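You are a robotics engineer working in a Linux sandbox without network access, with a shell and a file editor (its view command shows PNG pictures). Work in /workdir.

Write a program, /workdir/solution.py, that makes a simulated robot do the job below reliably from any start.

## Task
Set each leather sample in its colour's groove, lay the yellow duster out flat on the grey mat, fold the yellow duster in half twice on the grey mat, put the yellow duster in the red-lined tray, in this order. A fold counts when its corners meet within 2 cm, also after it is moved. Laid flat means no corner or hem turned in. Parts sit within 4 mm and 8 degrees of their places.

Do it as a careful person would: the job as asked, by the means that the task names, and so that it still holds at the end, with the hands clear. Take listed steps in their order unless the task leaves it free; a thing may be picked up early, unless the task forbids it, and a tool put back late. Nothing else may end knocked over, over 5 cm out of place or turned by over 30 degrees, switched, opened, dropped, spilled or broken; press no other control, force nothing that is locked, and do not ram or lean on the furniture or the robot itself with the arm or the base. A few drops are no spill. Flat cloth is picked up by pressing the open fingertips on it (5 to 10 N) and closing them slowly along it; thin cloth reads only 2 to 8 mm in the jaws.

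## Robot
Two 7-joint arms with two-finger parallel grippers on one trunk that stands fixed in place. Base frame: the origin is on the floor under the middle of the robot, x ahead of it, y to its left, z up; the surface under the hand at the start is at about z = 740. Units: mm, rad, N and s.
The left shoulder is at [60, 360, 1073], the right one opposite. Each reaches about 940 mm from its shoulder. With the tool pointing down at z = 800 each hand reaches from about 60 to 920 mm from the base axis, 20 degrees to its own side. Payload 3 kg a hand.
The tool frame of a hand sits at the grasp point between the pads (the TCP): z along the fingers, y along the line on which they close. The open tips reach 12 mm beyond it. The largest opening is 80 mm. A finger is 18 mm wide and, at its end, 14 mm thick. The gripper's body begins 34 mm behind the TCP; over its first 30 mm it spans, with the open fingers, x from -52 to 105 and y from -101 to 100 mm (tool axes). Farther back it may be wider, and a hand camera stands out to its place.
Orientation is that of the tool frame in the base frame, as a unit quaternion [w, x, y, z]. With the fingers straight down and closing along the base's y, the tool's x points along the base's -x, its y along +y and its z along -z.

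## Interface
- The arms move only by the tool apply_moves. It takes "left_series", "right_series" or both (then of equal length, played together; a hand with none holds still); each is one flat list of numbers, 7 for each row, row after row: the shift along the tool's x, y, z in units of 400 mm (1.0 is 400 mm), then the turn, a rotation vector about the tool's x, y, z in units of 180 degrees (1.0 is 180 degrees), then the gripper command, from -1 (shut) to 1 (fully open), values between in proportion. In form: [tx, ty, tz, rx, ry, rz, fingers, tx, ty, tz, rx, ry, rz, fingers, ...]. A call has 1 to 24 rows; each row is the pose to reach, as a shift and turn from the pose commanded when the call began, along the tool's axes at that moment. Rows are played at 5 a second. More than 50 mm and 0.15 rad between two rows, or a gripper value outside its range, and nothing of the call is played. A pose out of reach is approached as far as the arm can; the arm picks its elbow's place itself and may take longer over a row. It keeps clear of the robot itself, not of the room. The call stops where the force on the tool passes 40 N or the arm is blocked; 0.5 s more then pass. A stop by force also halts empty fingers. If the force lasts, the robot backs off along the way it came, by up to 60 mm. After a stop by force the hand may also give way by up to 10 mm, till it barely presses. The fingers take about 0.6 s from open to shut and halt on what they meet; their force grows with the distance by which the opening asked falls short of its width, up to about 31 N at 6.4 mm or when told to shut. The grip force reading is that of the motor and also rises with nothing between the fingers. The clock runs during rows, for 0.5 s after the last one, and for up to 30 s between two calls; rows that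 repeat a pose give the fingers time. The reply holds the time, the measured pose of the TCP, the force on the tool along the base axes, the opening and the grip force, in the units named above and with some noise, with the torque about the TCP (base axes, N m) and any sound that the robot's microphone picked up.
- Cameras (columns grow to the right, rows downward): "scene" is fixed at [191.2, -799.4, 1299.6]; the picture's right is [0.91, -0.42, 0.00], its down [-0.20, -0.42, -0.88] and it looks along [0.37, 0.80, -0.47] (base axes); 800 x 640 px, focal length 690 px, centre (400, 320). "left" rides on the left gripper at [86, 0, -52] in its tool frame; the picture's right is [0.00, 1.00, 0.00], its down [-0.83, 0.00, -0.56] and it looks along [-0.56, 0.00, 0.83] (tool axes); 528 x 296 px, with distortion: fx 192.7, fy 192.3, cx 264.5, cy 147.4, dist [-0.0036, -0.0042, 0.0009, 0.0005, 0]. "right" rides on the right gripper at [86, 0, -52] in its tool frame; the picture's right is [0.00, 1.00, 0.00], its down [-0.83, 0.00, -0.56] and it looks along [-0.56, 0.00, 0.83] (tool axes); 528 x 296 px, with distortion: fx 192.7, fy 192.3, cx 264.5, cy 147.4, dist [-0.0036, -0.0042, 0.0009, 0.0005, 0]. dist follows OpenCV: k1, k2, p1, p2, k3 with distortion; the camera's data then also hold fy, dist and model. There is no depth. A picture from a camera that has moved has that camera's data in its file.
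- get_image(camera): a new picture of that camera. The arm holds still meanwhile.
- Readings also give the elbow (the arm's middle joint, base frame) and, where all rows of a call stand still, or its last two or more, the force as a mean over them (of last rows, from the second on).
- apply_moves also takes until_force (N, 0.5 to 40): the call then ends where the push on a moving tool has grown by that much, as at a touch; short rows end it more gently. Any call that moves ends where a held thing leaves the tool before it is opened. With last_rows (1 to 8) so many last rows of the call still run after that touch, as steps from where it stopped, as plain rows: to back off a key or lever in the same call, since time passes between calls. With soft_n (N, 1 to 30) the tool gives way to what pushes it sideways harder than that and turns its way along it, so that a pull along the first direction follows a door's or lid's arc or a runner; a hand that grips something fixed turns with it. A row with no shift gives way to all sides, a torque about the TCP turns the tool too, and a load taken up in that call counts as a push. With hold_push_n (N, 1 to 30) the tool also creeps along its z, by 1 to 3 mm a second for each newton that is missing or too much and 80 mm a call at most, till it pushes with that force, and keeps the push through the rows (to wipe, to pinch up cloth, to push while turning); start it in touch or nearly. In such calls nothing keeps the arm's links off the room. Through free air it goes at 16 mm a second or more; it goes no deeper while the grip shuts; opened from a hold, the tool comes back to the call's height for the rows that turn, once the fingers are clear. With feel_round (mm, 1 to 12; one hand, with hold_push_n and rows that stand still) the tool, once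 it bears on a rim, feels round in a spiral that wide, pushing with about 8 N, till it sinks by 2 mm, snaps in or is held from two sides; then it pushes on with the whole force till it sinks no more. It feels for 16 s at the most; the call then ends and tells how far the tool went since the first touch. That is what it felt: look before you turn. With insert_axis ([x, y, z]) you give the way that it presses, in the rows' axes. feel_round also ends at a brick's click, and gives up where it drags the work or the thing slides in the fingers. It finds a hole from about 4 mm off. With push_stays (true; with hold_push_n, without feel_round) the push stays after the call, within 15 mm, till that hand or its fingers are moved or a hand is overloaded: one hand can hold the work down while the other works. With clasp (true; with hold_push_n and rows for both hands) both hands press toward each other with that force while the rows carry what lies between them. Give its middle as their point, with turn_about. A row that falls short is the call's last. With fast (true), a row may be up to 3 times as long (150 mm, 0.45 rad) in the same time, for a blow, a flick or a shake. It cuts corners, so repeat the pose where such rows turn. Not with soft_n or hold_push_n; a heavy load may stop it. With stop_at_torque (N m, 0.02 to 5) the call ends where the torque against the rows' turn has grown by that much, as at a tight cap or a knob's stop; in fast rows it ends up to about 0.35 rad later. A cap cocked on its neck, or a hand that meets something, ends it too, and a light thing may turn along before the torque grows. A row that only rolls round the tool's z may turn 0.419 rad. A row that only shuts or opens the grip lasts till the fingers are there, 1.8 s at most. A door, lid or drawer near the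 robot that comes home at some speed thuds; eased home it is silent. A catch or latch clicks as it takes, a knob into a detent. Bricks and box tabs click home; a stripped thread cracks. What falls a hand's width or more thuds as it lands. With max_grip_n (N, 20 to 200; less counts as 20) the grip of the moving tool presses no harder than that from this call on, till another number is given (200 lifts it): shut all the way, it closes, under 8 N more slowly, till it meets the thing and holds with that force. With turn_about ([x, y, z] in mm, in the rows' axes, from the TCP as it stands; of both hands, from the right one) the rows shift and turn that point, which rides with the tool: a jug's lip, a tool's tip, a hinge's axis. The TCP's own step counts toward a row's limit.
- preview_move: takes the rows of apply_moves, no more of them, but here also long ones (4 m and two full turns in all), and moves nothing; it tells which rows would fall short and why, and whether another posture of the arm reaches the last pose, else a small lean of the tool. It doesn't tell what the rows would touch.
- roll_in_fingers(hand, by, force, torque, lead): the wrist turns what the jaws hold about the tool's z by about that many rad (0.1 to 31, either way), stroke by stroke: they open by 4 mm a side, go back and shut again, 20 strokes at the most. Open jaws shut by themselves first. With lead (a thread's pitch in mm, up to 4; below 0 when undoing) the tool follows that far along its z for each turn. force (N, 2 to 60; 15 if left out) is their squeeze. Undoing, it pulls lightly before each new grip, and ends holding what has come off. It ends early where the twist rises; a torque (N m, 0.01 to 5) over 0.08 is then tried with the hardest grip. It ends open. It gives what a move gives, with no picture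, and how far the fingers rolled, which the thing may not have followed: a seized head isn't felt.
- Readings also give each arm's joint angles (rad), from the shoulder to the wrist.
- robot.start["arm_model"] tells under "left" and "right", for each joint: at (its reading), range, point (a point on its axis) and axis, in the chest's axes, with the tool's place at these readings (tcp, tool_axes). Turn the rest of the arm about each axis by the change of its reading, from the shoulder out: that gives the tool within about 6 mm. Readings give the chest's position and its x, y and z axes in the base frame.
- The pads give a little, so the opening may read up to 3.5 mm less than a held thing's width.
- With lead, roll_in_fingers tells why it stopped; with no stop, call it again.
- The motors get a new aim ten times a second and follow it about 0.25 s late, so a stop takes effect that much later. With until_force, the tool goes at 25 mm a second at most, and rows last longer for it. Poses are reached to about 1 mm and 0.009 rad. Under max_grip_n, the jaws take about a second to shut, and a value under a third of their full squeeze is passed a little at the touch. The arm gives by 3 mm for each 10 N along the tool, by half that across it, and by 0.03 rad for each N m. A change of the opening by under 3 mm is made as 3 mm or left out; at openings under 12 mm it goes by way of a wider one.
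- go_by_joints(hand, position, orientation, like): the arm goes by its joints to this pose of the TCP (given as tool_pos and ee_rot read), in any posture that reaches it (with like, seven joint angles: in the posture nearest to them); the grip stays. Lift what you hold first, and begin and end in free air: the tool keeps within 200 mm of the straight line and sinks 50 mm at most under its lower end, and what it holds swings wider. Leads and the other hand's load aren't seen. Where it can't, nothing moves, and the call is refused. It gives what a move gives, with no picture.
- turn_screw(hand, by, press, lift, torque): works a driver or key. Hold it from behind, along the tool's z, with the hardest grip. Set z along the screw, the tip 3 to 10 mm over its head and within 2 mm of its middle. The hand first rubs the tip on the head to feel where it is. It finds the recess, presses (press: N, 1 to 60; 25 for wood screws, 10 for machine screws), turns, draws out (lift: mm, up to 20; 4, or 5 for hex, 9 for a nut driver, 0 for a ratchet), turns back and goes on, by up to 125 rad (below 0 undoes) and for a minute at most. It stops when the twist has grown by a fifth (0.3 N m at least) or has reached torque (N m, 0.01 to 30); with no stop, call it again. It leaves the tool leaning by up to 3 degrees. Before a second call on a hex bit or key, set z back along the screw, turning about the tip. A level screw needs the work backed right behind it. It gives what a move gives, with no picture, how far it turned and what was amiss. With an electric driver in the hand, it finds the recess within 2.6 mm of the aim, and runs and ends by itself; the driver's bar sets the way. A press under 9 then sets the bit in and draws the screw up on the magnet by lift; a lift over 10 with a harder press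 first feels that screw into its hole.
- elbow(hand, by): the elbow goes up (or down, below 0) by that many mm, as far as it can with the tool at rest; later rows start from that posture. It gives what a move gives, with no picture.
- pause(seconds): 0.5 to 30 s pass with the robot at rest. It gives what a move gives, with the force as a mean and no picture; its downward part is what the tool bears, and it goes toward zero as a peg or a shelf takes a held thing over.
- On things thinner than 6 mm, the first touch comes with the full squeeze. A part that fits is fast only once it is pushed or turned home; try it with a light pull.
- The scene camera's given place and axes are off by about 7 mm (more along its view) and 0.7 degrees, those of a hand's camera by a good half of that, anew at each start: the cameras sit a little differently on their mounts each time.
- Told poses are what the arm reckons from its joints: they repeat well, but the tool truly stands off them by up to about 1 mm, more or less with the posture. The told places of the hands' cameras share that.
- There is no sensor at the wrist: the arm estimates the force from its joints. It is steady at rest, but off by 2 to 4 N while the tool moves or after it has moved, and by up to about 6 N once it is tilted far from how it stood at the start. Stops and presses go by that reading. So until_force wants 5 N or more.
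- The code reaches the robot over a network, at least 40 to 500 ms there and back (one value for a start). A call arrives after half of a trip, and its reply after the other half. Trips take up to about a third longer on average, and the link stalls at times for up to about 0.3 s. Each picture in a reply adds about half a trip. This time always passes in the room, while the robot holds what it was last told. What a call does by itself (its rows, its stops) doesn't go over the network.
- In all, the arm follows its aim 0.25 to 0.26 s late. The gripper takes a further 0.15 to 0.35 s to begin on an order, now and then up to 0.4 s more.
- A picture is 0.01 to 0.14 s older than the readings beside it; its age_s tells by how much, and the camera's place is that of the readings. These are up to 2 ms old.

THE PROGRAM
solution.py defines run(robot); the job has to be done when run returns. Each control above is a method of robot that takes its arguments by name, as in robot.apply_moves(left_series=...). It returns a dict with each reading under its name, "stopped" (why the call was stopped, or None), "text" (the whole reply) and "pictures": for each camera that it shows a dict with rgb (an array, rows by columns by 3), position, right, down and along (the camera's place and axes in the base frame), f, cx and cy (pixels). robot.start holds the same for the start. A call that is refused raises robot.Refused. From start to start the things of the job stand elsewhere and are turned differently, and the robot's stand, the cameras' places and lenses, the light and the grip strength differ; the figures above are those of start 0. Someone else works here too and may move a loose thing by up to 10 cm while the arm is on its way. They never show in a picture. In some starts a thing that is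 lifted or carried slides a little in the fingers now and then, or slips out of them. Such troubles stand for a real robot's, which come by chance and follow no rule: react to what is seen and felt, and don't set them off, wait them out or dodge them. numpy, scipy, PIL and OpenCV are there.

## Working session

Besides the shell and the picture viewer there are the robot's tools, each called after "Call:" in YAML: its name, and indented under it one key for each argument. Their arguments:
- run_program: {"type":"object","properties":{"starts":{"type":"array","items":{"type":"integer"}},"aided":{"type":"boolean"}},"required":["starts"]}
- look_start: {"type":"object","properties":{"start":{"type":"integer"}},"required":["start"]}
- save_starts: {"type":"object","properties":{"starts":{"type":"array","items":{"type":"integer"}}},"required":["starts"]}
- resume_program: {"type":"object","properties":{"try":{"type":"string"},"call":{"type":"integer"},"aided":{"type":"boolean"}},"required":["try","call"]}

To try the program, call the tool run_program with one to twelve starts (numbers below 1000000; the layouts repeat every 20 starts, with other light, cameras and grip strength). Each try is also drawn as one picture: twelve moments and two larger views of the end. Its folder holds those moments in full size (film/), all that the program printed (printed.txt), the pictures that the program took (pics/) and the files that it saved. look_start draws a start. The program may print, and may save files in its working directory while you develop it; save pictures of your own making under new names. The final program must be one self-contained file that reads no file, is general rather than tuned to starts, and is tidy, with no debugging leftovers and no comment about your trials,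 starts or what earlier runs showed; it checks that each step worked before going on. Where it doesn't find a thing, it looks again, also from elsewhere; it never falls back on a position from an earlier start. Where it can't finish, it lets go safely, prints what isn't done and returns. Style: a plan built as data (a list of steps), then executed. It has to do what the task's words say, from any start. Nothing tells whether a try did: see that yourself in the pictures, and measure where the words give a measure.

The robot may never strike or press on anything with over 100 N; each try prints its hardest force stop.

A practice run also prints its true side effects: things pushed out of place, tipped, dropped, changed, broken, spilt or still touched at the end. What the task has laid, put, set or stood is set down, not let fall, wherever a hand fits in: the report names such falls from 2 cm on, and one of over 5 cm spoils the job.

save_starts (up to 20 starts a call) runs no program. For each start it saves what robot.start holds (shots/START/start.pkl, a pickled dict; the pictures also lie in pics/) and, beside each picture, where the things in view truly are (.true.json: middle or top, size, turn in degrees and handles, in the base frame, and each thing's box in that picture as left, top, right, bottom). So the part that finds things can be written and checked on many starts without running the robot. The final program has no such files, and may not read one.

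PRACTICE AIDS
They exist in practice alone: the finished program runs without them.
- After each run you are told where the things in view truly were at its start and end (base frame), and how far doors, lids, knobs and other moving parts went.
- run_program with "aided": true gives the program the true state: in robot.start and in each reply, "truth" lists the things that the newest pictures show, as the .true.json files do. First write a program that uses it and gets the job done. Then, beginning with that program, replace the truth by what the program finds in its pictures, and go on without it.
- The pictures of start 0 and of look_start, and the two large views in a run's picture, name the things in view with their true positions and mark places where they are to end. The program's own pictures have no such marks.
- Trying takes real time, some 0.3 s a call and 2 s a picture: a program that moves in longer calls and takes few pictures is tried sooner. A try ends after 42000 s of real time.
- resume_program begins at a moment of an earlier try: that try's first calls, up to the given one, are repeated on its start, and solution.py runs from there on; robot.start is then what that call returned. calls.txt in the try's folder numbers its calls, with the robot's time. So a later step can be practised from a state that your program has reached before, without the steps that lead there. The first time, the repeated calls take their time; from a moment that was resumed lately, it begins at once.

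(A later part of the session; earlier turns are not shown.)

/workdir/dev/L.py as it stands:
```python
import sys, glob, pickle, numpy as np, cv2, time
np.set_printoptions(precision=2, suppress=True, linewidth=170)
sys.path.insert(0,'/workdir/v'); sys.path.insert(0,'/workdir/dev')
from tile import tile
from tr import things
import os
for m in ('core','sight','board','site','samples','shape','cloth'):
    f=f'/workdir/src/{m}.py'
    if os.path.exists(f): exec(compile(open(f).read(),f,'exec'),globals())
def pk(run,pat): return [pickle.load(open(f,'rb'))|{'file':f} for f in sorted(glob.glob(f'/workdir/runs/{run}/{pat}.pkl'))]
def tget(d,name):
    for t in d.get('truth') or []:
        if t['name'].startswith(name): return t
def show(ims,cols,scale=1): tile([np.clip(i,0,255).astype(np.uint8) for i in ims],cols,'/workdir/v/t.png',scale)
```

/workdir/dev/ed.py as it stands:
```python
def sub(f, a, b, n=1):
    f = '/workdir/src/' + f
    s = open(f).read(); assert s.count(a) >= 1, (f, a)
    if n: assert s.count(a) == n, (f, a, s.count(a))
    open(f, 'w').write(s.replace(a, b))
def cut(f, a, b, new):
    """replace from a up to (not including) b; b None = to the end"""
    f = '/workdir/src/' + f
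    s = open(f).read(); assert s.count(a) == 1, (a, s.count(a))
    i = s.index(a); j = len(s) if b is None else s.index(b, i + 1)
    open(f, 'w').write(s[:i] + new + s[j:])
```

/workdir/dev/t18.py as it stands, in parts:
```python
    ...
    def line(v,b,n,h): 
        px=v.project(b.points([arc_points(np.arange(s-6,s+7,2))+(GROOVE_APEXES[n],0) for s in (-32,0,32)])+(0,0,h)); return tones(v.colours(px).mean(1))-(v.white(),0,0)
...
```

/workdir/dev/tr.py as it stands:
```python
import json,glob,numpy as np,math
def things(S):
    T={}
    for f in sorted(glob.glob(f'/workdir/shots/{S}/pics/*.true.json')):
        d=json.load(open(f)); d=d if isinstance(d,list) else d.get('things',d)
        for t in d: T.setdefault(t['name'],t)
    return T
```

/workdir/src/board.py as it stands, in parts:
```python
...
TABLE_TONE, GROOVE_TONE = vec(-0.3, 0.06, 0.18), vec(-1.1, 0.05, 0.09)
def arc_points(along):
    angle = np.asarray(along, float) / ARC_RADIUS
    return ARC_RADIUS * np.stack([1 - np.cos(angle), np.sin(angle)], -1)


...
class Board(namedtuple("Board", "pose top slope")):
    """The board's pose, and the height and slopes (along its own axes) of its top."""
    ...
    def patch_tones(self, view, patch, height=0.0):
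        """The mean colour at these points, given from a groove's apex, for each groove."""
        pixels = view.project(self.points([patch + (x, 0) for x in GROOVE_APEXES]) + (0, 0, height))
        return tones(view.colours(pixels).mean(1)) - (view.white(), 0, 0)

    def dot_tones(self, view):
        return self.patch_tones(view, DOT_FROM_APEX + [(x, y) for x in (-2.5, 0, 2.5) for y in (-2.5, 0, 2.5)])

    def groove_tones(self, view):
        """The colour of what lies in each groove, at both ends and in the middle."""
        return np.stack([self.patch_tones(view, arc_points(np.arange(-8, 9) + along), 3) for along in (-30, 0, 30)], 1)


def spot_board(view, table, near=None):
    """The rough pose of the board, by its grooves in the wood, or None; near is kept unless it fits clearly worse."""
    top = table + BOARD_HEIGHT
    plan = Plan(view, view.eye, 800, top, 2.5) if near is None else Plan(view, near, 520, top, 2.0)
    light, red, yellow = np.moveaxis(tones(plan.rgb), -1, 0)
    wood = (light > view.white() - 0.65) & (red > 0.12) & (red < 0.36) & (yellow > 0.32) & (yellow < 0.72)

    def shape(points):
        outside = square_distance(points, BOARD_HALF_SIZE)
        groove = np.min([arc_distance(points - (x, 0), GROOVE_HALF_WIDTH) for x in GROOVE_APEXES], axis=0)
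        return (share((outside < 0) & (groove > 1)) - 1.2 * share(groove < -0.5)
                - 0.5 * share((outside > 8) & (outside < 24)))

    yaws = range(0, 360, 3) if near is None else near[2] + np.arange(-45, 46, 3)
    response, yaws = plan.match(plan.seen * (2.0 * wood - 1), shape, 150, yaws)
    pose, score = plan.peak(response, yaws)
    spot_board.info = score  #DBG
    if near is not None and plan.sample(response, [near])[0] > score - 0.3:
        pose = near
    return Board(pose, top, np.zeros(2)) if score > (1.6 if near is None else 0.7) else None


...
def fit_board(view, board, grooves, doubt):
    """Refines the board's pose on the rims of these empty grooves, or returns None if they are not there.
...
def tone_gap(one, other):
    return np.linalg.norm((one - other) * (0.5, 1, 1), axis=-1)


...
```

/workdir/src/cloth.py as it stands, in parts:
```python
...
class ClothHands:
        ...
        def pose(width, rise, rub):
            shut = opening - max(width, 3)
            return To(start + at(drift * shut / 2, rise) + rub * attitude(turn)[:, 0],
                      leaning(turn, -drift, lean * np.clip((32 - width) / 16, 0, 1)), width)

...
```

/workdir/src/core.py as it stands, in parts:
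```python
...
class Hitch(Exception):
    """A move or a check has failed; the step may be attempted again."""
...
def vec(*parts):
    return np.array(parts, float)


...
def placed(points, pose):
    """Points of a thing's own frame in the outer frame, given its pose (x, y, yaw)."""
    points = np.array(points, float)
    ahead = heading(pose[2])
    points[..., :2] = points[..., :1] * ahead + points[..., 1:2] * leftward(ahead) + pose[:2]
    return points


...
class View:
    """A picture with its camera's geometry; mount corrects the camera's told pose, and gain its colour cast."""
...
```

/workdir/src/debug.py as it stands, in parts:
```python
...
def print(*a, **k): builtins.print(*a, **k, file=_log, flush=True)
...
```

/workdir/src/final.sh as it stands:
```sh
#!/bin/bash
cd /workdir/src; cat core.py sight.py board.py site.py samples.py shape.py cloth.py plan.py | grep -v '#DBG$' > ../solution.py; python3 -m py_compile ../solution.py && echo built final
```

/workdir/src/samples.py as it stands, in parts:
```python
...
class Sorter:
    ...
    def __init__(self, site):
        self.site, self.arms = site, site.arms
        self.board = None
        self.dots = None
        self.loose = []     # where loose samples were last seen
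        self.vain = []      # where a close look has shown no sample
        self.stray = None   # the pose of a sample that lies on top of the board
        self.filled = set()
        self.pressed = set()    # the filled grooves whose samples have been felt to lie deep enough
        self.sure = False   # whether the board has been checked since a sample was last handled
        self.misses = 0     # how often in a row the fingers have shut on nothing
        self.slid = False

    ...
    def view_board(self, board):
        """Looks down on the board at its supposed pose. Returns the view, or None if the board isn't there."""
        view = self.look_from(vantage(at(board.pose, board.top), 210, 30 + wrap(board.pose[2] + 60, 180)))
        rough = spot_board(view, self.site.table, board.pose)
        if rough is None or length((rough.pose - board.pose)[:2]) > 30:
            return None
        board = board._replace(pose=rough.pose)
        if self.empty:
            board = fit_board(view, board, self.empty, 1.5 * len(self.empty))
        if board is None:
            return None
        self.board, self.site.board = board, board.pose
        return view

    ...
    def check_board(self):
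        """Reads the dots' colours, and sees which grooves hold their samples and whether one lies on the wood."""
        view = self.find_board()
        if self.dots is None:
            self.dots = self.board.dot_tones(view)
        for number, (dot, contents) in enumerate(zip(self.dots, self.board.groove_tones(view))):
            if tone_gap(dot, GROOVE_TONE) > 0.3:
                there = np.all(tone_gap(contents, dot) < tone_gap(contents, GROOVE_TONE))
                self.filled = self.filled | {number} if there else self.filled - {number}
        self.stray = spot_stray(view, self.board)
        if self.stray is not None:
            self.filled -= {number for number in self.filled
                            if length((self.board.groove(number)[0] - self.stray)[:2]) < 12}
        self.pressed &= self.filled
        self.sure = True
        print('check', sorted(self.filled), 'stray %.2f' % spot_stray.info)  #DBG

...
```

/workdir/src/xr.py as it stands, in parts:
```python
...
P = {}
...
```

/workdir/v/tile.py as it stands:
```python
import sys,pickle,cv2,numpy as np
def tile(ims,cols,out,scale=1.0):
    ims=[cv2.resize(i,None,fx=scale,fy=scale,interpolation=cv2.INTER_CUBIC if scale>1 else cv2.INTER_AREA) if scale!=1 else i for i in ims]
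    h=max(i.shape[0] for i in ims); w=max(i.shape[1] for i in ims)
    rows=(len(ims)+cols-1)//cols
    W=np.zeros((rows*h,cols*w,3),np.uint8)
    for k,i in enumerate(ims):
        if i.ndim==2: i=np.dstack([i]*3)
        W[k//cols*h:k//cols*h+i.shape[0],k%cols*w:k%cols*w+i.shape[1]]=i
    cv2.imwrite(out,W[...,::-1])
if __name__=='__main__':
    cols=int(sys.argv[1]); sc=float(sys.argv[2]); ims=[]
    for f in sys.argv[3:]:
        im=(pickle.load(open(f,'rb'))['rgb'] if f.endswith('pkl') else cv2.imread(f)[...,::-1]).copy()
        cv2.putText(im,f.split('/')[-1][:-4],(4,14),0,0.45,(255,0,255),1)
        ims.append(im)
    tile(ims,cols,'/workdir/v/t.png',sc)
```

Call:
run_program:
  starts: [67,47,72,74,75,76,77,78]
  aided: true

```text
start 67: the program ran to its end; ended at 331 s after 175 calls; force stops 0; side effects: none; picture: runs/129_start67/film.png
truly, at the start (base frame, mm): grooved sample board middle [369.0, -308.0, 746.0], turned -90.0 degrees; tan leather sample middle [618.0, -331.0, 745.0], turned -99.0 degrees; black leather sample middle [506.0, -332.0, 745.0], turned -90.0 degrees; red leather sample middle [610.0, -214.0, 746.0], turned 174.0 degrees; teal leather sample middle [507.0, -218.0, 745.0], turned -106.0 degrees; brown studded leather sample middle [278.0, -276.0, 745.0], turned -1.0 degrees; silver glitter leather sample middle [496.0, -293.0, 745.0], turned -78.0 degrees; pink glitter leather sample middle [563.0, -394.0, 745.0], turned 97.0 degrees; yellow duster middle [630.0, 337.0, 755.0], its own corners [[705.0, 374.0, 741.0], [728.0, 296.0, 748.0], [556.0, 352.0, 741.0], [573.0, 405.0, 741.0]], 28% lying open; grey mat top [467.0, 10.0, 742.0], turned 90.0 degrees; cloth tray top [377.0, 334.0, 744.0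], turned -91.0 degrees; red-lined tray middle [377.0, 334.0, 752.0], turned -91.0 degrees; sample leaflet middle [805.0, -232.0, 873.0], turned -86.0 degrees; folded teal t-shirt middle [422.0, -552.0, 771.0], turned -89.0 degrees; folded teal t-shirt middle [425.0, -548.0, 750.0], turned -91.0 degrees
truly, at the end (base frame, mm): grooved sample board middle [370.0, -306.0, 746.0], turned -89.0 degrees; tan leather sample middle [369.0, -231.0, 753.0], turned -89.0 degrees; black leather sample middle [369.0, -257.0, 753.0], turned -89.0 degrees; red leather sample middle [369.0, -282.0, 753.0], turned -89.0 degrees; teal leather sample middle [369.0, -306.0, 753.0], turned -89.0 degrees; brown studded leather sample middle [371.0, -332.0, 753.0], turned -90.0 degrees; silver glitter leather sample middle [371.0, -357.0, 753.0], turned -90.0 degrees; pink glitter leather sample middle [371.0, -382.0, 753.0], turned -89.0 degrees; yellow duster middle [630.0, 337.0, 755.0], its own corners [[705.0, 374.0, 741.0], [728.0, 296.0, 748.0], [556.0, 352.0, 741.0], [573.0, 405.0, 741.0]], 28% lying open; grey mat top [467.0, 10.0, 742.0], turned 90.0 degrees; cloth tray top [377.0, 334.0, 744.0], turned -91.0 degrees; folded teal t-shirt middle [422.0, -552.0, 771.0], turned -89.0 degrees; folded teal t-shirt middle [425.0, -548.0, 750.0], turned -91.0 degrees; red-lined tray middle [377.0, 334.0, 752.0], turned -91.0 degrees; blue-lined tray middle [632.0, -555.0, 750.0], turned -90.0 degrees; pink tin middle [407.0, -755.0, 755.0], turned -90.0 degrees

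start 47: the program ran to its end; ended at 305 s after 174 calls; force stops 0; side effects: none; picture: runs/129_start47/film.png
truly, at the start (base frame, mm): grooved sample board middle [369.0, -308.0, 746.0], turned -90.0 degrees; tan leather sample middle [618.0, -331.0, 745.0], turned -99.0 degrees; black leather sample middle [506.0, -332.0, 745.0], turned -90.0 degrees; red leather sample middle [610.0, -214.0, 746.0], turned 174.0 degrees; teal leather sample middle [507.0, -218.0, 745.0], turned -106.0 degrees; brown studded leather sample middle [278.0, -276.0, 745.0], turned -1.0 degrees; silver glitter leather sample middle [496.0, -293.0, 745.0], turned -78.0 degrees; pink glitter leather sample middle [563.0, -394.0, 745.0], turned 97.0 degrees; yellow duster middle [630.0, 337.0, 755.0], its own corners [[705.0, 374.0, 741.0], [728.0, 296.0, 748.0], [556.0, 352.0, 741.0], [573.0, 405.0, 741.0]], 28% lying open; grey mat top [467.0, 10.0, 742.0], turned 90.0 degrees; cloth tray top [377.0, 334.0, 744.0], turned -91.0 degrees; sample leaflet middle [805.0, -232.0, 873.0], turned -86.0 degrees; red-lined tray middle [377.0, 334.0, 752.0], turned -91.0 degrees; folded teal t-shirt middle [422.0, -552.0, 771.0], turned -89.0 degrees; folded teal t-shirt middle [425.0, -548.0, 750.0], turned -91.0 degrees
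truly, at the end (base frame, mm): grooved sample board middle [370.0, -305.0, 746.0], turned -89.0 degrees; tan leather sample middle [369.0, -230.0, 753.0], turned -89.0 degrees; black leather sample middle [369.0, -254.0, 753.0], turned -89.0 degrees; red leather sample middle [369.0, -280.0, 753.0], turned -88.0 degrees; teal leather sample middle [369.0, -304.0, 753.0], turned -89.0 degrees; brown studded leather sample middle [371.0, -330.0, 753.0], turned -89.0 degrees; silver glitter leather sample middle [370.0, -355.0, 753.0], turned -89.0 degrees; pink glitter leather sample middle [371.0, -380.0, 753.0], turned -88.0 degrees; yellow duster middle [630.0, 337.0, 755.0], its own corners [[705.0, 374.0, 741.0], [728.0, 296.0, 748.0], [556.0, 352.0, 741.0], [573.0, 405.0, 741.0]], 28% lying open; grey mat top [467.0, 10.0, 742.0], turned 90.0 degrees; cloth tray top [377.0, 334.0, 744.0], turned -91.0 degrees; folded teal t-shirt middle [422.0, -552.0, 771.0], turned -89.0 degrees; folded teal t-shirt middle [425.0, -548.0, 750.0], turned -91.0 degrees; red-lined tray middle [377.0, 334.0, 752.0], turned -91.0 degrees; blue-lined tray middle [632.0, -555.0, 750.0], turned -90.0 degrees; pink tin middle [407.0, -755.0, 755.0], turned -90.0 degrees

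start 72: the program ran to its end; ended at 292 s after 176 calls; force stops 0; side effects: none; picture: runs/129_start72/film.png
truly, at the start (base frame, mm): grooved sample board middle [358.0, -151.0, 748.0], turned 107.0 degrees; tan leather sample middle [635.0, -360.0, 745.0], turned 64.0 degrees; black leather sample middle [515.0, -278.0, 745.0], turned -91.0 degrees; red leather sample middle [631.0, -275.0, 745.0], turned 91.0 degrees; teal leather sample middle [551.0, -184.0, 745.0], turned -93.0 degrees; brown studded leather sample middle [495.0, -332.0, 745.0], turned -116.0 degrees; silver glitter leather sample middle [548.0, -240.0, 745.0], turned -88.0 degrees; pink glitter leather sample middle [647.0, -195.0, 745.0], turned 137.0 degrees; yellow duster middle [670.0, 343.0, 758.0], its own corners [[750.0, 363.0, 741.0], [762.0, 294.0, 752.0], [581.0, 367.0, 741.0], [661.0, 433.0, 741.0]], 25% lying open; grey mat top [467.0, 60.0, 742.0], turned 90.0 degrees; cloth tray top [373.0, 380.0, 744.0], turned -86.0 degrees; sample leaflet middle [817.0, -173.0, 873.0], turned -90.0 degrees; red-lined tray middle [373.0, 380.0, 752.0], turned -86.0 degrees
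truly, at the end (base frame, mm): grooved sample board middle [355.0, -185.0, 748.0], turned 104.0 degrees; tan leather sample middle [374.0, -257.0, 753.0], turned 105.0 degrees; black leather sample middle [368.0, -233.0, 754.0], turned 105.0 degrees; red leather sample middle [362.0, -209.0, 754.0], turned 104.0 degrees; teal leather sample middle [355.0, -185.0, 754.0], turned 104.0 degrees; brown studded leather sample middle [349.0, -161.0, 755.0], turned 103.0 degrees; silver glitter leather sample middle [343.0, -137.0, 755.0], turned 103.0 degrees; pink glitter leather sample middle [337.0, -113.0, 755.0], turned 104.0 degrees; yellow duster middle [670.0, 343.0, 758.0], its own corners [[750.0, 363.0, 741.0], [762.0, 294.0, 752.0], [581.0, 367.0, 741.0], [661.0, 433.0, 741.0]], 25% lying open; grey mat top [467.0, 60.0, 742.0], turned 90.0 degrees; cloth tray top [373.0, 380.0, 744.0], turned -86.0 degrees; folded teal t-shirt middle [423.0, -502.0, 771.0], turned -89.0 degrees; folded teal t-shirt middle [426.0, -498.0, 750.0], turned -91.0 degrees; red-lined tray middle [373.0, 380.0, 752.0], turned -86.0 degrees; blue-lined tray middle [632.0, -505.0, 750.0], turned -90.0 degrees; pink tin middle [407.0, -705.0, 755.0], turned -90.0 degrees

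start 74: the program ran to its end; ended at 659 s after 291 calls; force stops 0; side effects: none; picture: runs/129_start74/film.png
truly, at the start (base frame, mm): grooved sample board middle [437.0, -406.0, 746.0], turned -86.0 degrees; tan leather sample middle [694.0, -362.0, 745.0], turned -108.0 degrees; black leather sample middle [566.0, -384.0, 745.0], turned -82.0 degrees; red leather sample middle [716.0, -426.0, 745.0], turned 70.0 degrees; teal leather sample middle [751.0, -519.0, 745.0], turned 101.0 degrees; brown studded leather sample middle [584.0, -458.0, 745.0], turned -117.0 degrees; silver glitter leather sample middle [779.0, -306.0, 745.0], turned 167.0 degrees; pink glitter leather sample middle [592.0, -324.0, 745.0], turned 58.0 degrees; yellow duster middle [769.0, 220.0, 755.0], its own corners [[852.0, 267.0, 741.0], [867.0, 185.0, 750.0], [679.0, 217.0, 741.0], [747.0, 313.0, 741.0]], 27% lying open; grey mat top [567.0, -90.0, 742.0], turned 90.0 degrees; cloth tray top [478.0, 209.0, 744.0], turned -91.0 degrees; red-lined tray middle [478.0, 209.0, 752.0], turned -91.0 degrees; folded teal t-shirt middle [522.0, -652.0, 771.0], turned -89.0 degrees; folded teal t-shirt middle [525.0, -648.0, 750.0], turned -91.0 degrees; sample leaflet middle [921.0, -319.0, 873.0], turned -88.0 degrees; blue-lined tray middle [732.0, -655.0, 750.0], turned -90.0 degrees
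truly, at the end (base frame, mm): grooved sample board middle [436.0, -403.0, 746.0], turned -86.0 degrees; tan leather sample middle [430.0, -328.0, 753.0], turned -86.0 degrees; black leather sample middle [432.0, -353.0, 753.0], turned -86.0 degrees; red leather sample middle [434.0, -378.0, 753.0], turned -86.0 degrees; teal leather sample middle [435.0, -403.0, 753.0], turned -86.0 degrees; brown studded leather sample middle [438.0, -427.0, 753.0], turned -86.0 degrees; silver glitter leather sample middle [440.0, -452.0, 753.0], turned -86.0 degrees; pink glitter leather sample middle [441.0, -478.0, 753.0], turned -86.0 degrees; yellow duster middle [769.0, 220.0, 755.0], its own corners [[852.0, 267.0, 741.0], [867.0, 185.0, 750.0], [679.0, 217.0, 741.0], [747.0, 313.0, 741.0]], 27% lying open; grey mat top [567.0, -90.0, 742.0], turned 90.0 degrees; cloth tray top [478.0, 209.0, 744.0], turned -91.0 degrees; folded teal t-shirt middle [522.0, -652.0, 771.0], turned -89.0 degrees; folded teal t-shirt middle [525.0, -648.0, 750.0], turned -91.0 degrees; red-lined tray middle [478.0, 209.0, 752.0], turned -91.0 degrees

start 75: the program ran to its end; ended at 245 s after 162 calls; force stops 0; side effects: none; picture: runs/129_start75/film.png
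truly, at the start (base frame, mm): grooved sample board middle [483.0, -407.0, 746.0], turned -92.0 degrees; tan leather sample middle [744.0, -396.0, 745.0], turned -101.0 degrees; black leather sample middle [760.0, -529.0, 745.0], turned -78.0 degrees; red leather sample middle [738.0, -470.0, 745.0], turned -88.0 degrees; teal leather sample middle [617.0, -321.0, 745.0], turned -80.0 degrees; brown studded leather sample middle [610.0, -467.0, 745.0], turned -81.0 degrees; silver glitter leather sample middle [612.0, -385.0, 745.0], turned -61.0 degrees; pink glitter leather sample middle [758.0, -342.0, 745.0], turned -82.0 degrees; yellow duster middle [734.0, 233.0, 755.0], its own corners [[827.0, 280.0, 741.0], [839.0, 195.0, 753.0], [641.0, 223.0, 741.0], [668.0, 307.0, 742.0]], 29% lying open; grey mat top [567.0, -90.0, 742.0], turned 90.0 degrees; cloth tray top [480.0, 243.0, 744.0], turned -90.0 degrees; folded teal t-shirt middle [523.0, -652.0, 771.0], turned -89.0 degrees; red-lined tray middle [480.0, 243.0, 752.0], turned -90.0 degrees; folded teal t-shirt middle [526.0, -648.0, 750.0], turned -91.0 degrees
truly, at the end (base frame, mm): grooved sample board middle [483.0, -406.0, 746.0], turned -92.0 degrees; tan leather sample middle [484.0, -331.0, 753.0], turned -91.0 degrees; black leather sample middle [485.0, -357.0, 753.0], turned -92.0 degrees; red leather sample middle [483.0, -382.0, 753.0], turned -92.0 degrees; teal leather sample middle [483.0, -407.0, 753.0], turned -92.0 degrees; brown studded leather sample middle [483.0, -432.0, 753.0], turned -92.0 degrees; silver glitter leather sample middle [482.0, -456.0, 753.0], turned -91.0 degrees; pink glitter leather sample middle [481.0, -482.0, 753.0], turned -91.0 degrees; yellow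 duster middle [734.0, 233.0, 755.0], its own corners [[827.0, 280.0, 741.0], [839.0, 195.0, 753.0], [641.0, 223.0, 741.0], [668.0, 307.0, 742.0]], 29% lying open; grey mat top [567.0, -90.0, 742.0], turned 90.0 degrees; cloth tray top [480.0, 243.0, 744.0], turned -90.0 degrees; folded teal t-shirt middle [523.0, -652.0, 771.0], turned -89.0 degrees; red-lined tray middle [480.0, 243.0, 752.0], turned -90.0 degrees; folded teal t-shirt middle [526.0, -648.0, 750.0], turned -91.0 degrees; pink tin middle [507.0, -855.0, 755.0], turned -90.0 degrees; blue-lined tray middle [732.0, -655.0, 750.0], turned -90.0 degrees

start 76: the program ran to its end; ended at 326 s after 173 calls; force stops 0; side effects: none; picture: runs/129_start76/film.png
truly, at the start (base frame, mm): grooved sample board middle [436.0, -349.0, 746.0], turned -99.0 degrees; tan leather sample middle [782.0, -367.0, 745.0], turned -7.0 degrees; black leather sample middle [678.0, -360.0, 745.0], turned -97.0 degrees; red leather sample middle [718.0, -431.0, 745.0], turned -154.0 degrees; teal leather sample middle [615.0, -268.0, 745.0], turned 87.0 degrees; brown studded leather sample middle [595.0, -431.0, 745.0], turned -63.0 degrees; silver glitter leather sample middle [573.0, -329.0, 745.0], turned -112.0 degrees; pink glitter leather sample middle [768.0, -253.0, 745.0], turned -67.0 degrees; yellow duster middle [737.0, 269.0, 755.0], its own corners [[837.0, 312.0, 741.0], [833.0, 228.0, 741.0], [636.0, 282.0, 742.0], [750.0, 336.0, 748.0]], 26% lying open; grey mat top [567.0, -40.0, 742.0], turned 90.0 degrees; cloth tray top [476.0, 278.0, 744.0], turned -97.0 degrees; red-lined tray middle [476.0, 278.0, 752.0], turned -97.0 degrees; sample leaflet middle [929.0, -250.0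, 873.0], turned -91.0 degrees
truly, at the end (base frame, mm): grooved sample board middle [437.0, -347.0, 746.0], turned -99.0 degrees; tan leather sample middle [448.0, -273.0, 753.0], turned -99.0 degrees; black leather sample middle [444.0, -297.0, 753.0], turned -99.0 degrees; red leather sample middle [440.0, -323.0, 753.0], turned -99.0 degrees; teal leather sample middle [436.0, -348.0, 753.0], turned -99.0 degrees; brown studded leather sample middle [432.0, -372.0, 753.0], turned -98.0 degrees; silver glitter leather sample middle [430.0, -397.0, 753.0], turned -100.0 degrees; pink glitter leather sample middle [424.0, -422.0, 753.0], turned -99.0 degrees; yellow duster middle [737.0, 269.0, 755.0], its own corners [[837.0, 312.0, 741.0], [833.0, 228.0, 741.0], [636.0, 282.0, 742.0], [750.0, 336.0, 748.0]], 26% lying open; grey mat top [567.0, -40.0, 742.0], turned 90.0 degrees; cloth tray top [476.0, 278.0, 744.0], turned -97.0 degrees; folded teal t-shirt middle [523.0, -602.0, 771.0], turned -89.0 degrees; folded teal t-shirt middle [526.0, -598.0, 750.0], turned -91.0 degrees; red-lined tray middle [476.0, 278.0, 752.0], turned -97.0 degrees; pink tin middle [507.0, -805.0, 755.0], turned -90.0 degrees; blue-lined tray middle [732.0, -605.0, 750.0], turned -90.0 degrees

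start 77: the program ran to its end; ended at 393 s after 215 calls; force stops 0; side effects: none; picture: runs/129_start77/film.png
truly, at the start (base frame, mm): grooved sample board middle [455.0, -207.0, 748.0], turned 109.0 degrees; tan leather sample middle [721.0, -305.0, 745.0], turned -86.0 degrees; black leather sample middle [648.0, -363.0, 745.0], turned 3.0 degrees; red leather sample middle [727.0, -351.0, 745.0], turned -96.0 degrees; teal leather sample middle [716.0, -422.0, 745.0], turned -35.0 degrees; brown studded leather sample middle [557.0, -373.0, 745.0], turned -47.0 degrees; silver glitter leather sample middle [623.0, -258.0, 745.0], turned -69.0 degrees; pink glitter leather sample middle [785.0, -119.0, 745.0], turned 3.0 degrees; yellow duster middle [738.0, 325.0, 758.0], its own corners [[808.0, 362.0, 741.0], [824.0, 292.0, 745.0], [664.0, 362.0, 741.0], [753.0, 414.0, 741.0]], 22% lying open; grey mat top [567.0, 10.0, 742.0], turned 90.0 degrees; cloth tray top [481.0, 327.0, 744.0], turned -85.0 degrees; red-lined tray middle [481.0, 327.0, 752.0], turned -85.0 degrees; sample leaflet middle [925.0, -190.0, 873.0], turned -89.0 degrees; folded teal t-shirt middle [523.0, -552.0, 771.0], turned -89.0 degrees; folded teal t-shirt middle [526.0, -548.0, 750.0], turned -91.0 degrees; blue-lined tray middle [732.0, -555.0, 750.0], turned -90.0 degrees
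truly, at the end (base frame, mm): grooved sample board middle [453.0, -241.0, 748.0], turned 105.0 degrees; tan leather sample middle [473.0, -313.0, 753.0], turned 106.0 degrees; black leather sample middle [465.0, -289.0, 754.0], turned 105.0 degrees; red leather sample middle [458.0, -265.0, 754.0], turned 105.0 degrees; teal leather sample middle [453.0, -241.0, 754.0], turned 105.0 degrees; brown studded leather sample middle [446.0, -217.0, 755.0], turned 105.0 degrees; silver glitter leather sample middle [439.0, -194.0, 755.0], turned 105.0 degrees; pink glitter leather sample middle [434.0, -169.0, 755.0], turned 105.0 degrees; yellow duster middle [738.0, 325.0, 758.0], its own corners [[808.0, 362.0, 741.0], [824.0, 292.0, 745.0], [664.0, 362.0, 741.0], [753.0, 414.0, 741.0]], 22% lying open; grey mat top [567.0, 10.0, 742.0], turned 90.0 degrees; cloth tray top [481.0, 327.0, 744.0], turned -85.0 degrees; folded teal t-shirt middle [523.0, -552.0, 771.0], turned -89.0 degrees; red-lined tray middle [481.0, 327.0, 752.0], turned -85.0 degrees; folded teal t-shirt middle [526.0, -548.0, 750.0], turned -91.0 degrees; pink tin middle [507.0, -755.0, 755.0], turned -90.0 degrees; blue-lined tray middle [732.0, -555.0, 750.0], turned -90.0 degrees

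start 78: the program ran to its end; ended at 283 s after 169 calls; force stops 0; side effects: none; picture: runs/129_start78/film.png
truly, at the start (base frame, mm): grooved sample board middle [447.0, -352.0, 746.0], turned -90.0 degrees; tan leather sample middle [757.0, -364.0, 745.0], turned 93.0 degrees; black leather sample middle [629.0, -400.0, 745.0], turned -88.0 degrees; red leather sample middle [751.0, -441.0, 745.0], turned 83.0 degrees; teal leather sample middle [599.0, -272.0, 745.0], turned -99.0 degrees; brown studded leather sample middle [633.0, -448.0, 745.0], turned 84.0 degrees; silver glitter leather sample middle [572.0, -362.0, 745.0], turned -86.0 degrees; pink glitter leather sample middle [724.0, -271.0, 745.0], turned 68.0 degrees; yellow duster middle [737.0, 257.0, 756.0], its own corners [[821.0, 305.0, 741.0], [831.0, 221.0, 747.0], [648.0, 252.0, 741.0], [727.0, 352.0, 741.0]], 27% lying open; grey mat top [567.0, -40.0, 742.0], turned 90.0 degrees; cloth tray top [477.0, 287.0, 744.0], turned -89.0 degrees; red-lined tray middle [477.0, 287.0, 752.0], turned -89.0 degrees; sample leaflet middle [934.0, -328.0, 873.0], turned -90.0 degrees; folded teal t-shirt middle [523.0, -602.0, 771.0], turned -89.0 degrees
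truly, at the end (base frame, mm): grooved sample board middle [447.0, -351.0, 746.0], turned -90.0 degrees; tan leather sample middle [448.0, -277.0, 753.0], turned -91.0 degrees; black leather sample middle [446.0, -302.0, 753.0], turned -90.0 degrees; red leather sample middle [447.0, -327.0, 753.0], turned -90.0 degrees; teal leather sample middle [447.0, -352.0, 753.0], turned -90.0 degrees; brown studded leather sample middle [447.0, -377.0, 753.0], turned -91.0 degrees; silver glitter leather sample middle [446.0, -401.0, 753.0], turned -90.0 degrees; pink glitter leather sample middle [446.0, -427.0, 753.0], turned -90.0 degrees; yellow duster middle [737.0, 257.0, 756.0], its own corners [[821.0, 305.0, 741.0], [831.0, 221.0, 747.0], [648.0, 252.0, 741.0], [727.0, 352.0, 741.0]], 27% lying open; grey mat top [567.0, -40.0, 742.0], turned 90.0 degrees; cloth tray top [477.0, 287.0, 744.0], turned -89.0 degrees; folded teal t-shirt middle [523.0, -602.0, 771.0], turned -89.0 degrees; red-lined tray middle [477.0, 287.0, 752.0], turned -89.0 degrees; folded teal t-shirt middle [526.0, -598.0, 750.0], turned -91.0 degrees; pink tin middle [507.0, -805.0, 755.0], turned -90.0 degrees; blue-lined tray middle [732.0, -605.0, 750.0], turned -90.0 degrees
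```

```bash
cd /workdir; for s in 67 47 72 75 76 77 78; do echo "= $s"; grep -h -o "MOVED [^]]*\]\|Could not.*\|fetch [^t]*\|rake.*\|drew.*\|SHORT.\{80\}" runs/129_start$s/log.txt | cut -c1-110; done; grep -v "^$" runs/129_start74/log.txt | sed -E 's/untwist \[[^]]*\] \[[^]]*\] None//g; s/>> set_next: //; s/Could not set leather//' | cut -c1-260
```

```text
= 67
fetch [89.34  2.63  6.49] 2.6442226480938587 
MOVED [254. 224. -60.]
= 47
fetch [89.2   2.68  6.47] 2.360915428246919 
MOVED [252. 225. -59.]
= 72
= 75
= 76
fetch [82.92 -0.75 -6.96] 2.259162240948932 
MOVED [-151.  266.  -52.]
= 77
fetch [92.51  0.24 -9.  ] 3.4857272767746466 
MOVED [-153.   69. -153.]
fetch [22.26  0.    0.  ] 15.0 
MOVED [  5. 204. -81.]
fetch [43.21  0.    0.  ] 15.0 
MOVED [  72.  320. -103.]
fetch [54.95  0.    0.  ] 15.0 
MOVED [ -86.  371. -114.]
= 78
>> get_bearings: left [] 754.4 right [] 754.5 
check [] stray 0.05
seen 7 2 [ 826.17 -311.89    1.5 ]
bla t 90 took 0.8 5.9 hold [ -0.1   0.  -89.9] 17.1 0.97 aim 1.25 [0.1 0.1 0. ] 179 189 short 0.2 w 5.9 -0.2 check [1] stray 0.03
bro t 125 took 0.2 5.2 hold [  0.3   0.1 -90.2] 16.6 0.96 aim 1.22 [-0.   0.3 -0. ] 152 162 short 0.1 w 5.2 -0.5 check [1, 4] stray 0.05
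pin t 158 took 0.5 5.2 hold [ -0.    0.2 -90. ] 16.8 0.98 aim 0.99 [-0.5  0.5  0.1] 109 111 short 0.6 w 5.2 -0.3 check [1, 4, 6] stray 0.02
tan t 190 took 0.9 6.1 hold [ -0.6   0.4 -89.7] 17.2 0.97 aim 1.09 [-0.1  0.4  0. ] 106 108 short -0.3 w 6.1 -0.5 check [0, 1, 4, 6] stray 0.04
red t 228 took 0.4 5.2 hold [ -0.1   0.  -90. ] 16.7 0.96 aim 1.18 [0.1 0.6 0. ] 77 81 short 0.1 w 5.2 -0.5  check [0, 1, 2, 4, 6] stray 0.02
tea t 270 took -0.4 5.9 hold [ -0.3  -0.  -89.8] 15.9 0.94 aim 1.19 [-0.2 -0.1 -0.1] 53 54 short 0.3 w 5.9 -0.6 check [0, 1, 2, 3, 4, 6] stray 0.03
rake [-26.02   7.36] 10.375310499837703 [-12.72  -0.52  -0.02]
MOVED [-9. -0.  8.] fetch [84.63 -0.96 -7.94] 2.6094040998716324 took 0.9 5.2 MOVED [-157.  158. -138.] sil t 348 took -0.1 5.2 hold [ -0.7  -0.2 -89.7] 16.2 0.87 aim 1.07 [ 0.2  0.4 -0.2] 27 27 short -0.1 w 5.2 -0.4 check [0, 1, 2, 3, 4, 6] stray 0.11
seen 1 3 [ 826.17 -311.89    1.5 ]
 sample 7 of 7 in its groove yet: a sample is not where it was seen
seen 1 6 [ 826.17 -311.89    1.5 ]
 sample 7 of 7 in its groove yet: a sample is not where it was seen
seen 1 7 [ 826.17 -311.89    1.5 ]
 sample 7 of 7 in its groove yet: a sample is not where it was seen
seen 1 3 [ 826.17 -311.89    1.5 ]
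 sample 7 of 7 in its groove yet: a sample is not where it was seen
seen 0 7 [ 826.17 -311.89    1.5 ]
 sample 7 of 7 in its groove yet: no loose sample is found
seen 1 3 [ 826.17 -311.89    1.5 ]
 sample 7 of 7 in its groove yet: a sample is not where it was seen
seen 1 3 [ 826.17 -311.89    1.5 ]
 sample 7 of 7 in its groove yet: a sample is not where it was seen
seen 1 7 [ 826.17 -311.89    1.5 ]
 sample 7 of 7 in its groove yet: a sample is not where it was seen
seen 0 7 [ 826.17 -311.89    1.5 ]
 sample 7 of 7 in its groove yet: no loose sample is found
UNDONE 652.6
tan [-0.8 -0.8] 0.0 0 5.0 | bla [-0.8 -0.5] 0.0 0 5.0 | red [-0.7 -0.3] 0.0 0 5.0 | tea [-0.7 -1. ] 0.0 0 5.0 | bro [-1.5  0.3] 0.0 0 5.0 | sil [-1.4  0.6] 0.0 0 5.0 | pin [-0.4 -0.2] 0.0 0 5.0 | 
529
```

```bash
cd /workdir/dev; sed -n '/^def tones/,/^def share/p' ../src/sight.py | head -40; cat > t1.py <<'E'
from L import *
ims=[]
for run in sorted(glob.glob('/workdir/runs/12[89]_start*')):
    r=run.split('/')[-1]; P=pk(r,'*view_board')
    if len(P)<7: continue
    out=[]
    for d in (P[0],P[-1]):
        v=View(d,d['mount'],d['gain']); B=tget(d,'grooved'); b=Board(vec(*B['centre'][:2],B['yaw']),B['foot_top_z'][1],np.zeros(2))
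        if d is P[0]: b=fit_board(v,b,range(7),10); dots=b.dot_tones(v); off=b.pose-vec(*B['centre'][:2],B['yaw'])
        else: b=b._replace(pose=b.pose+off)
        g=b.groove_tones(v); out.append(g)
    print(r,'dot5',dots[5],'empty',out[0][5][:,0],'full',out[1][5][:,0],out[1][5].mean(0)[1:], 'margin',np.array([ (tone_gap(out[1][n],GROOVE_TONE)-tone_gap(out[1][n],dots[n])).min() for n in range(7)]))
    if '74' in r: ims+= [cv2.resize(np.asarray(d['rgb'])[30:190,150:380],None,fx=2.5,fy=2.5) for d in (P[0],P[-1])]
show(ims,2)
E
python3 t1.py
```

```text
def tones(rgb):
    """Logarithmic colours: lightness, red over green, and yellow over blue."""
    r, g, b = np.moveaxis(np.log(np.asarray(rgb, np.float32) + 8), -1, 0)
    return np.stack([(r + g + b) / 3, r - g, (r + g) / 2 - b], -1)


def softened(misfits):
    """Residuals for a least-squares fit that pays little heed to outliers."""
    return np.sign(misfits) * np.sqrt(np.log1p(misfits ** 2))


def share(mask):
128_start67 dot5 [0.14 0.02 0.04] empty [-1.07 -1.03 -1.1 ] full [-0.21 -0.22 -0.26] [0.02 0.05] margin [ 0.61 -0.01  0.87  0.66 -0.43  0.22  0.41]
128_start69 dot5 [0.08 0.01 0.03] empty [-1.13 -1.06 -1.09] full [ 0.05 -0.11 -0.26] [0.01 0.04] margin [0.59 0.08 0.93 0.9  0.35 0.25 0.33]
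128_start73 dot5 [-0.25  0.03  0.06] empty [-1.11 -1.01 -1.01] full [-0.3  -0.15 -0.01] [0.02 0.04] margin [0.59 0.09 0.9  0.76 0.18 0.37 0.3 ]
129_start47 dot5 [0.11 0.03 0.04] empty [-1.08 -1.03 -1.07] full [ 0.05 -0.11 -0.24] [0.03 0.05] margin [0.63 0.03 0.94 0.83 0.34 0.25 0.36]
129_start67 dot5 [0.13 0.02 0.04] empty [-1.09 -1.02 -1.13] full [-0.09 -0.1  -0.29] [0.02 0.04] margin [0.6  0.02 0.85 0.65 0.33 0.2  0.41]
129_start72 dot5 [-0.19  0.04  0.07] empty [-0.87 -0.84 -0.82] full [0.03 0.02 0.09] [0.03 0.07] margin [0.65 0.04 0.94 0.86 0.29 0.46 0.33]
129_start74 dot5 [0.16 0.01 0.04] empty [-0.89 -0.9  -1.01] full [-0.06 -0.18 -0.24] [0.02 0.04] margin [0.56 0.07 0.91 0.75 0.29 0.23 0.39]
129_start75 dot5 [0.18 0.03 0.05] empty [-0.93 -0.9  -0.95] full [ 0.11 -0.04 -0.17] [0.02 0.04] margin [ 0.59 -0.03  0.87  0.83  0.36  0.29  0.4 ]
129_start76 dot5 [0.18 0.02 0.04] empty [-1.05 -0.97 -1.05] full [ 0.03 -0.11 -0.26] [0.01 0.02] margin [0.58 0.06 0.8  0.85 0.3  0.21 0.42]
129_start77 dot5 [-0.12  0.03  0.05] empty [-0.95 -0.96 -0.92] full [0.15 0.09 0.14] [0.02 0.04] margin [0.63 0.04 0.81 0.81 0.21 0.49 0.38]
129_start78 dot5 [0.2  0.03 0.07] empty [-1.03 -1.03 -1.09] full [-0.   -0.09 -0.27] [0.03 0.06] margin [0.61 0.14 0.8  0.71 0.33 0.19 0.38]
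```

View /workdir/v/t.png

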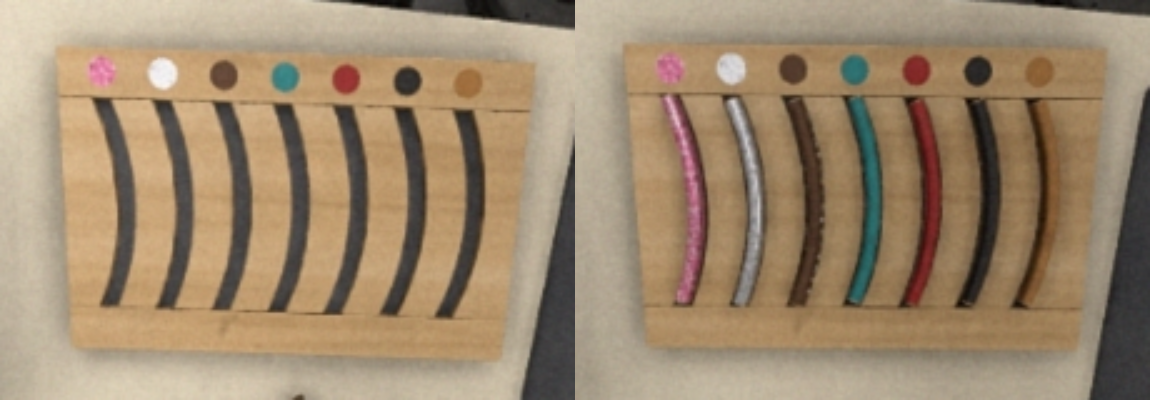

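```bash
cd /workdir/src; PYTHONPATH=../dev python3 - <<'E'
from ed import *
cut('board.py','    def groove_tones(self, view):','\n\ndef spot_board','''    def filled_grooves(self, view, dots, play):
        """Which grooves show their dot's colour at both ends and in the middle, within that play of their centre line."""
        contents = np.array([[self.patch_tones(view, arc_points(np.arange(-8, 9) + along) + (aside, 0), 3)
                              for along in (-30, 0, 30)] for aside in np.linspace(-play, play, 5)])
        return (tone_gap(contents, dots) < tone_gap(contents, GROOVE_TONE)).any(0).all(0)
''')
cut('samples.py','        for number, (dot, contents) in enumerate','        self.stray = spot_stray','''        surely, maybe = (self.board.filled_grooves(view, self.dots, play) for play in (0, 2))
        for number, dot in enumerate(self.dots):
            if tone_gap(dot, GROOVE_TONE) > 0.3 and surely[number] == maybe[number]:
                self.filled = self.filled | {number} if surely[number] else self.filled - {number}
''')
sub('samples.py','''        board = board._replace(pose=rough.pose)
        if self.empty:
            board = fit_board(view, board, self.empty, 1.5 * len(self.empty))
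        if board is None:
            return None
        self.board, self.site.board = board, board.pose
''','''        unmoved = board is self.board and np.array_equal(rough.pose, board.pose)
        board = board._replace(pose=rough.pose)
        fitted = fit_board(view, board, self.empty, 1.5 * len(self.empty)) if self.empty else board
        if fitted is None and not unmoved:
            return None
        self.board = fitted or board
        self.site.board = self.board.pose
''')
sub('samples.py','''            self.vain = []
            raise Hitch("no loose''','''            self.vain, self.sure = [], False
            raise Hitch("no loose''')
E
grep -n "def tone_gap" -A4 *.py | head -8; grep -n groove_tones *.py; cd ../dev; cat > t1.py <<'E'
from L import *
res={}
for run in sorted(glob.glob('/workdir/runs/129_start*')):
    r=run.split('/')[-1]; P=pk(r,'*view_board')
    for d in (P[0],P[-1]):
        v=View(d,d['mount'],d['gain']); B=tget(d,'grooved'); b=Board(vec(*B['centre'][:2],B['yaw']),B['foot_top_z'][1],np.zeros(2))
        if d is P[0]: b=fit_board(v,b,range(7),10); dots=b.dot_tones(v); off=b.pose-vec(*B['centre'][:2],B['yaw'])
        else: b=b._replace(pose=b.pose+off)
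        for e in (-3,-2,-1,0,1,2,3):
            bb=b._replace(pose=np.r_[placed(vec(e,0),b.pose),b.pose[2]])
            for play in (0,2): res.setdefault((d is P[0],play,e),[]).append(bb.filled_grooves(v,dots,play))
for emp in (True,False):
  for play in (0,2): print('empty' if emp else 'full',play,*[''.join(map(str,np.sum(res[emp,play,e],0))) for e in range(-3,4)])
E
python3 t1.py
```

```text
board.py:230:def tone_gap(one, other):
board.py-231-    return np.linalg.norm((one - other) * (0.5, 1, 1), axis=-1)
board.py-232-
board.py-233-
board.py-234-def faded_gap(tone, true):
empty 0 8400000 5800000 0400000 0000000 0000000 0000000 0100712
empty 2 8800840 8800610 8800000 5800000 0400712 0300878 0300888
full 0 8651838 8886858 8888888 8788888 8588888 8788858 8882808
full 2 8888888 8888888 8888888 8888888 8888888 8888888 8888888
```

```bash
cd /workdir; cat runs/12[89]*/log.txt | grep -o "short [-0-9.]* w [0-9.]* [-0-9.]*" | awk '{print $5}' | sort -n | uniq -c | tr '\n' ' '; sed -n '/^def calibrate/,/^def /p' src/sight.py | head -5
```

```text
      1 -1.1       2 -0.7       3 -0.6       7 -0.5       8 -0.4       9 -0.3       2 -0.2       5 -0.1       4 -0.0       4 0.0       5 0.1       8 0.2       5 0.3       6 0.4       4 0.5       2 0.7       1 1.0 def calibrate(views, mat, z):
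    """Fits the mat's pose and the camera's mount to the mat's edges in one hand's pictures."""
    outline, normals = square_outline(MAT_SIDE, 40, 14)
    # The unknowns: the mat's pose, the bloom of light edges in pixels, the mount, and a small slip of each view.
    known = np.r_[mat, 0.0, np.zeros(6 + 3 * len(views))]
```

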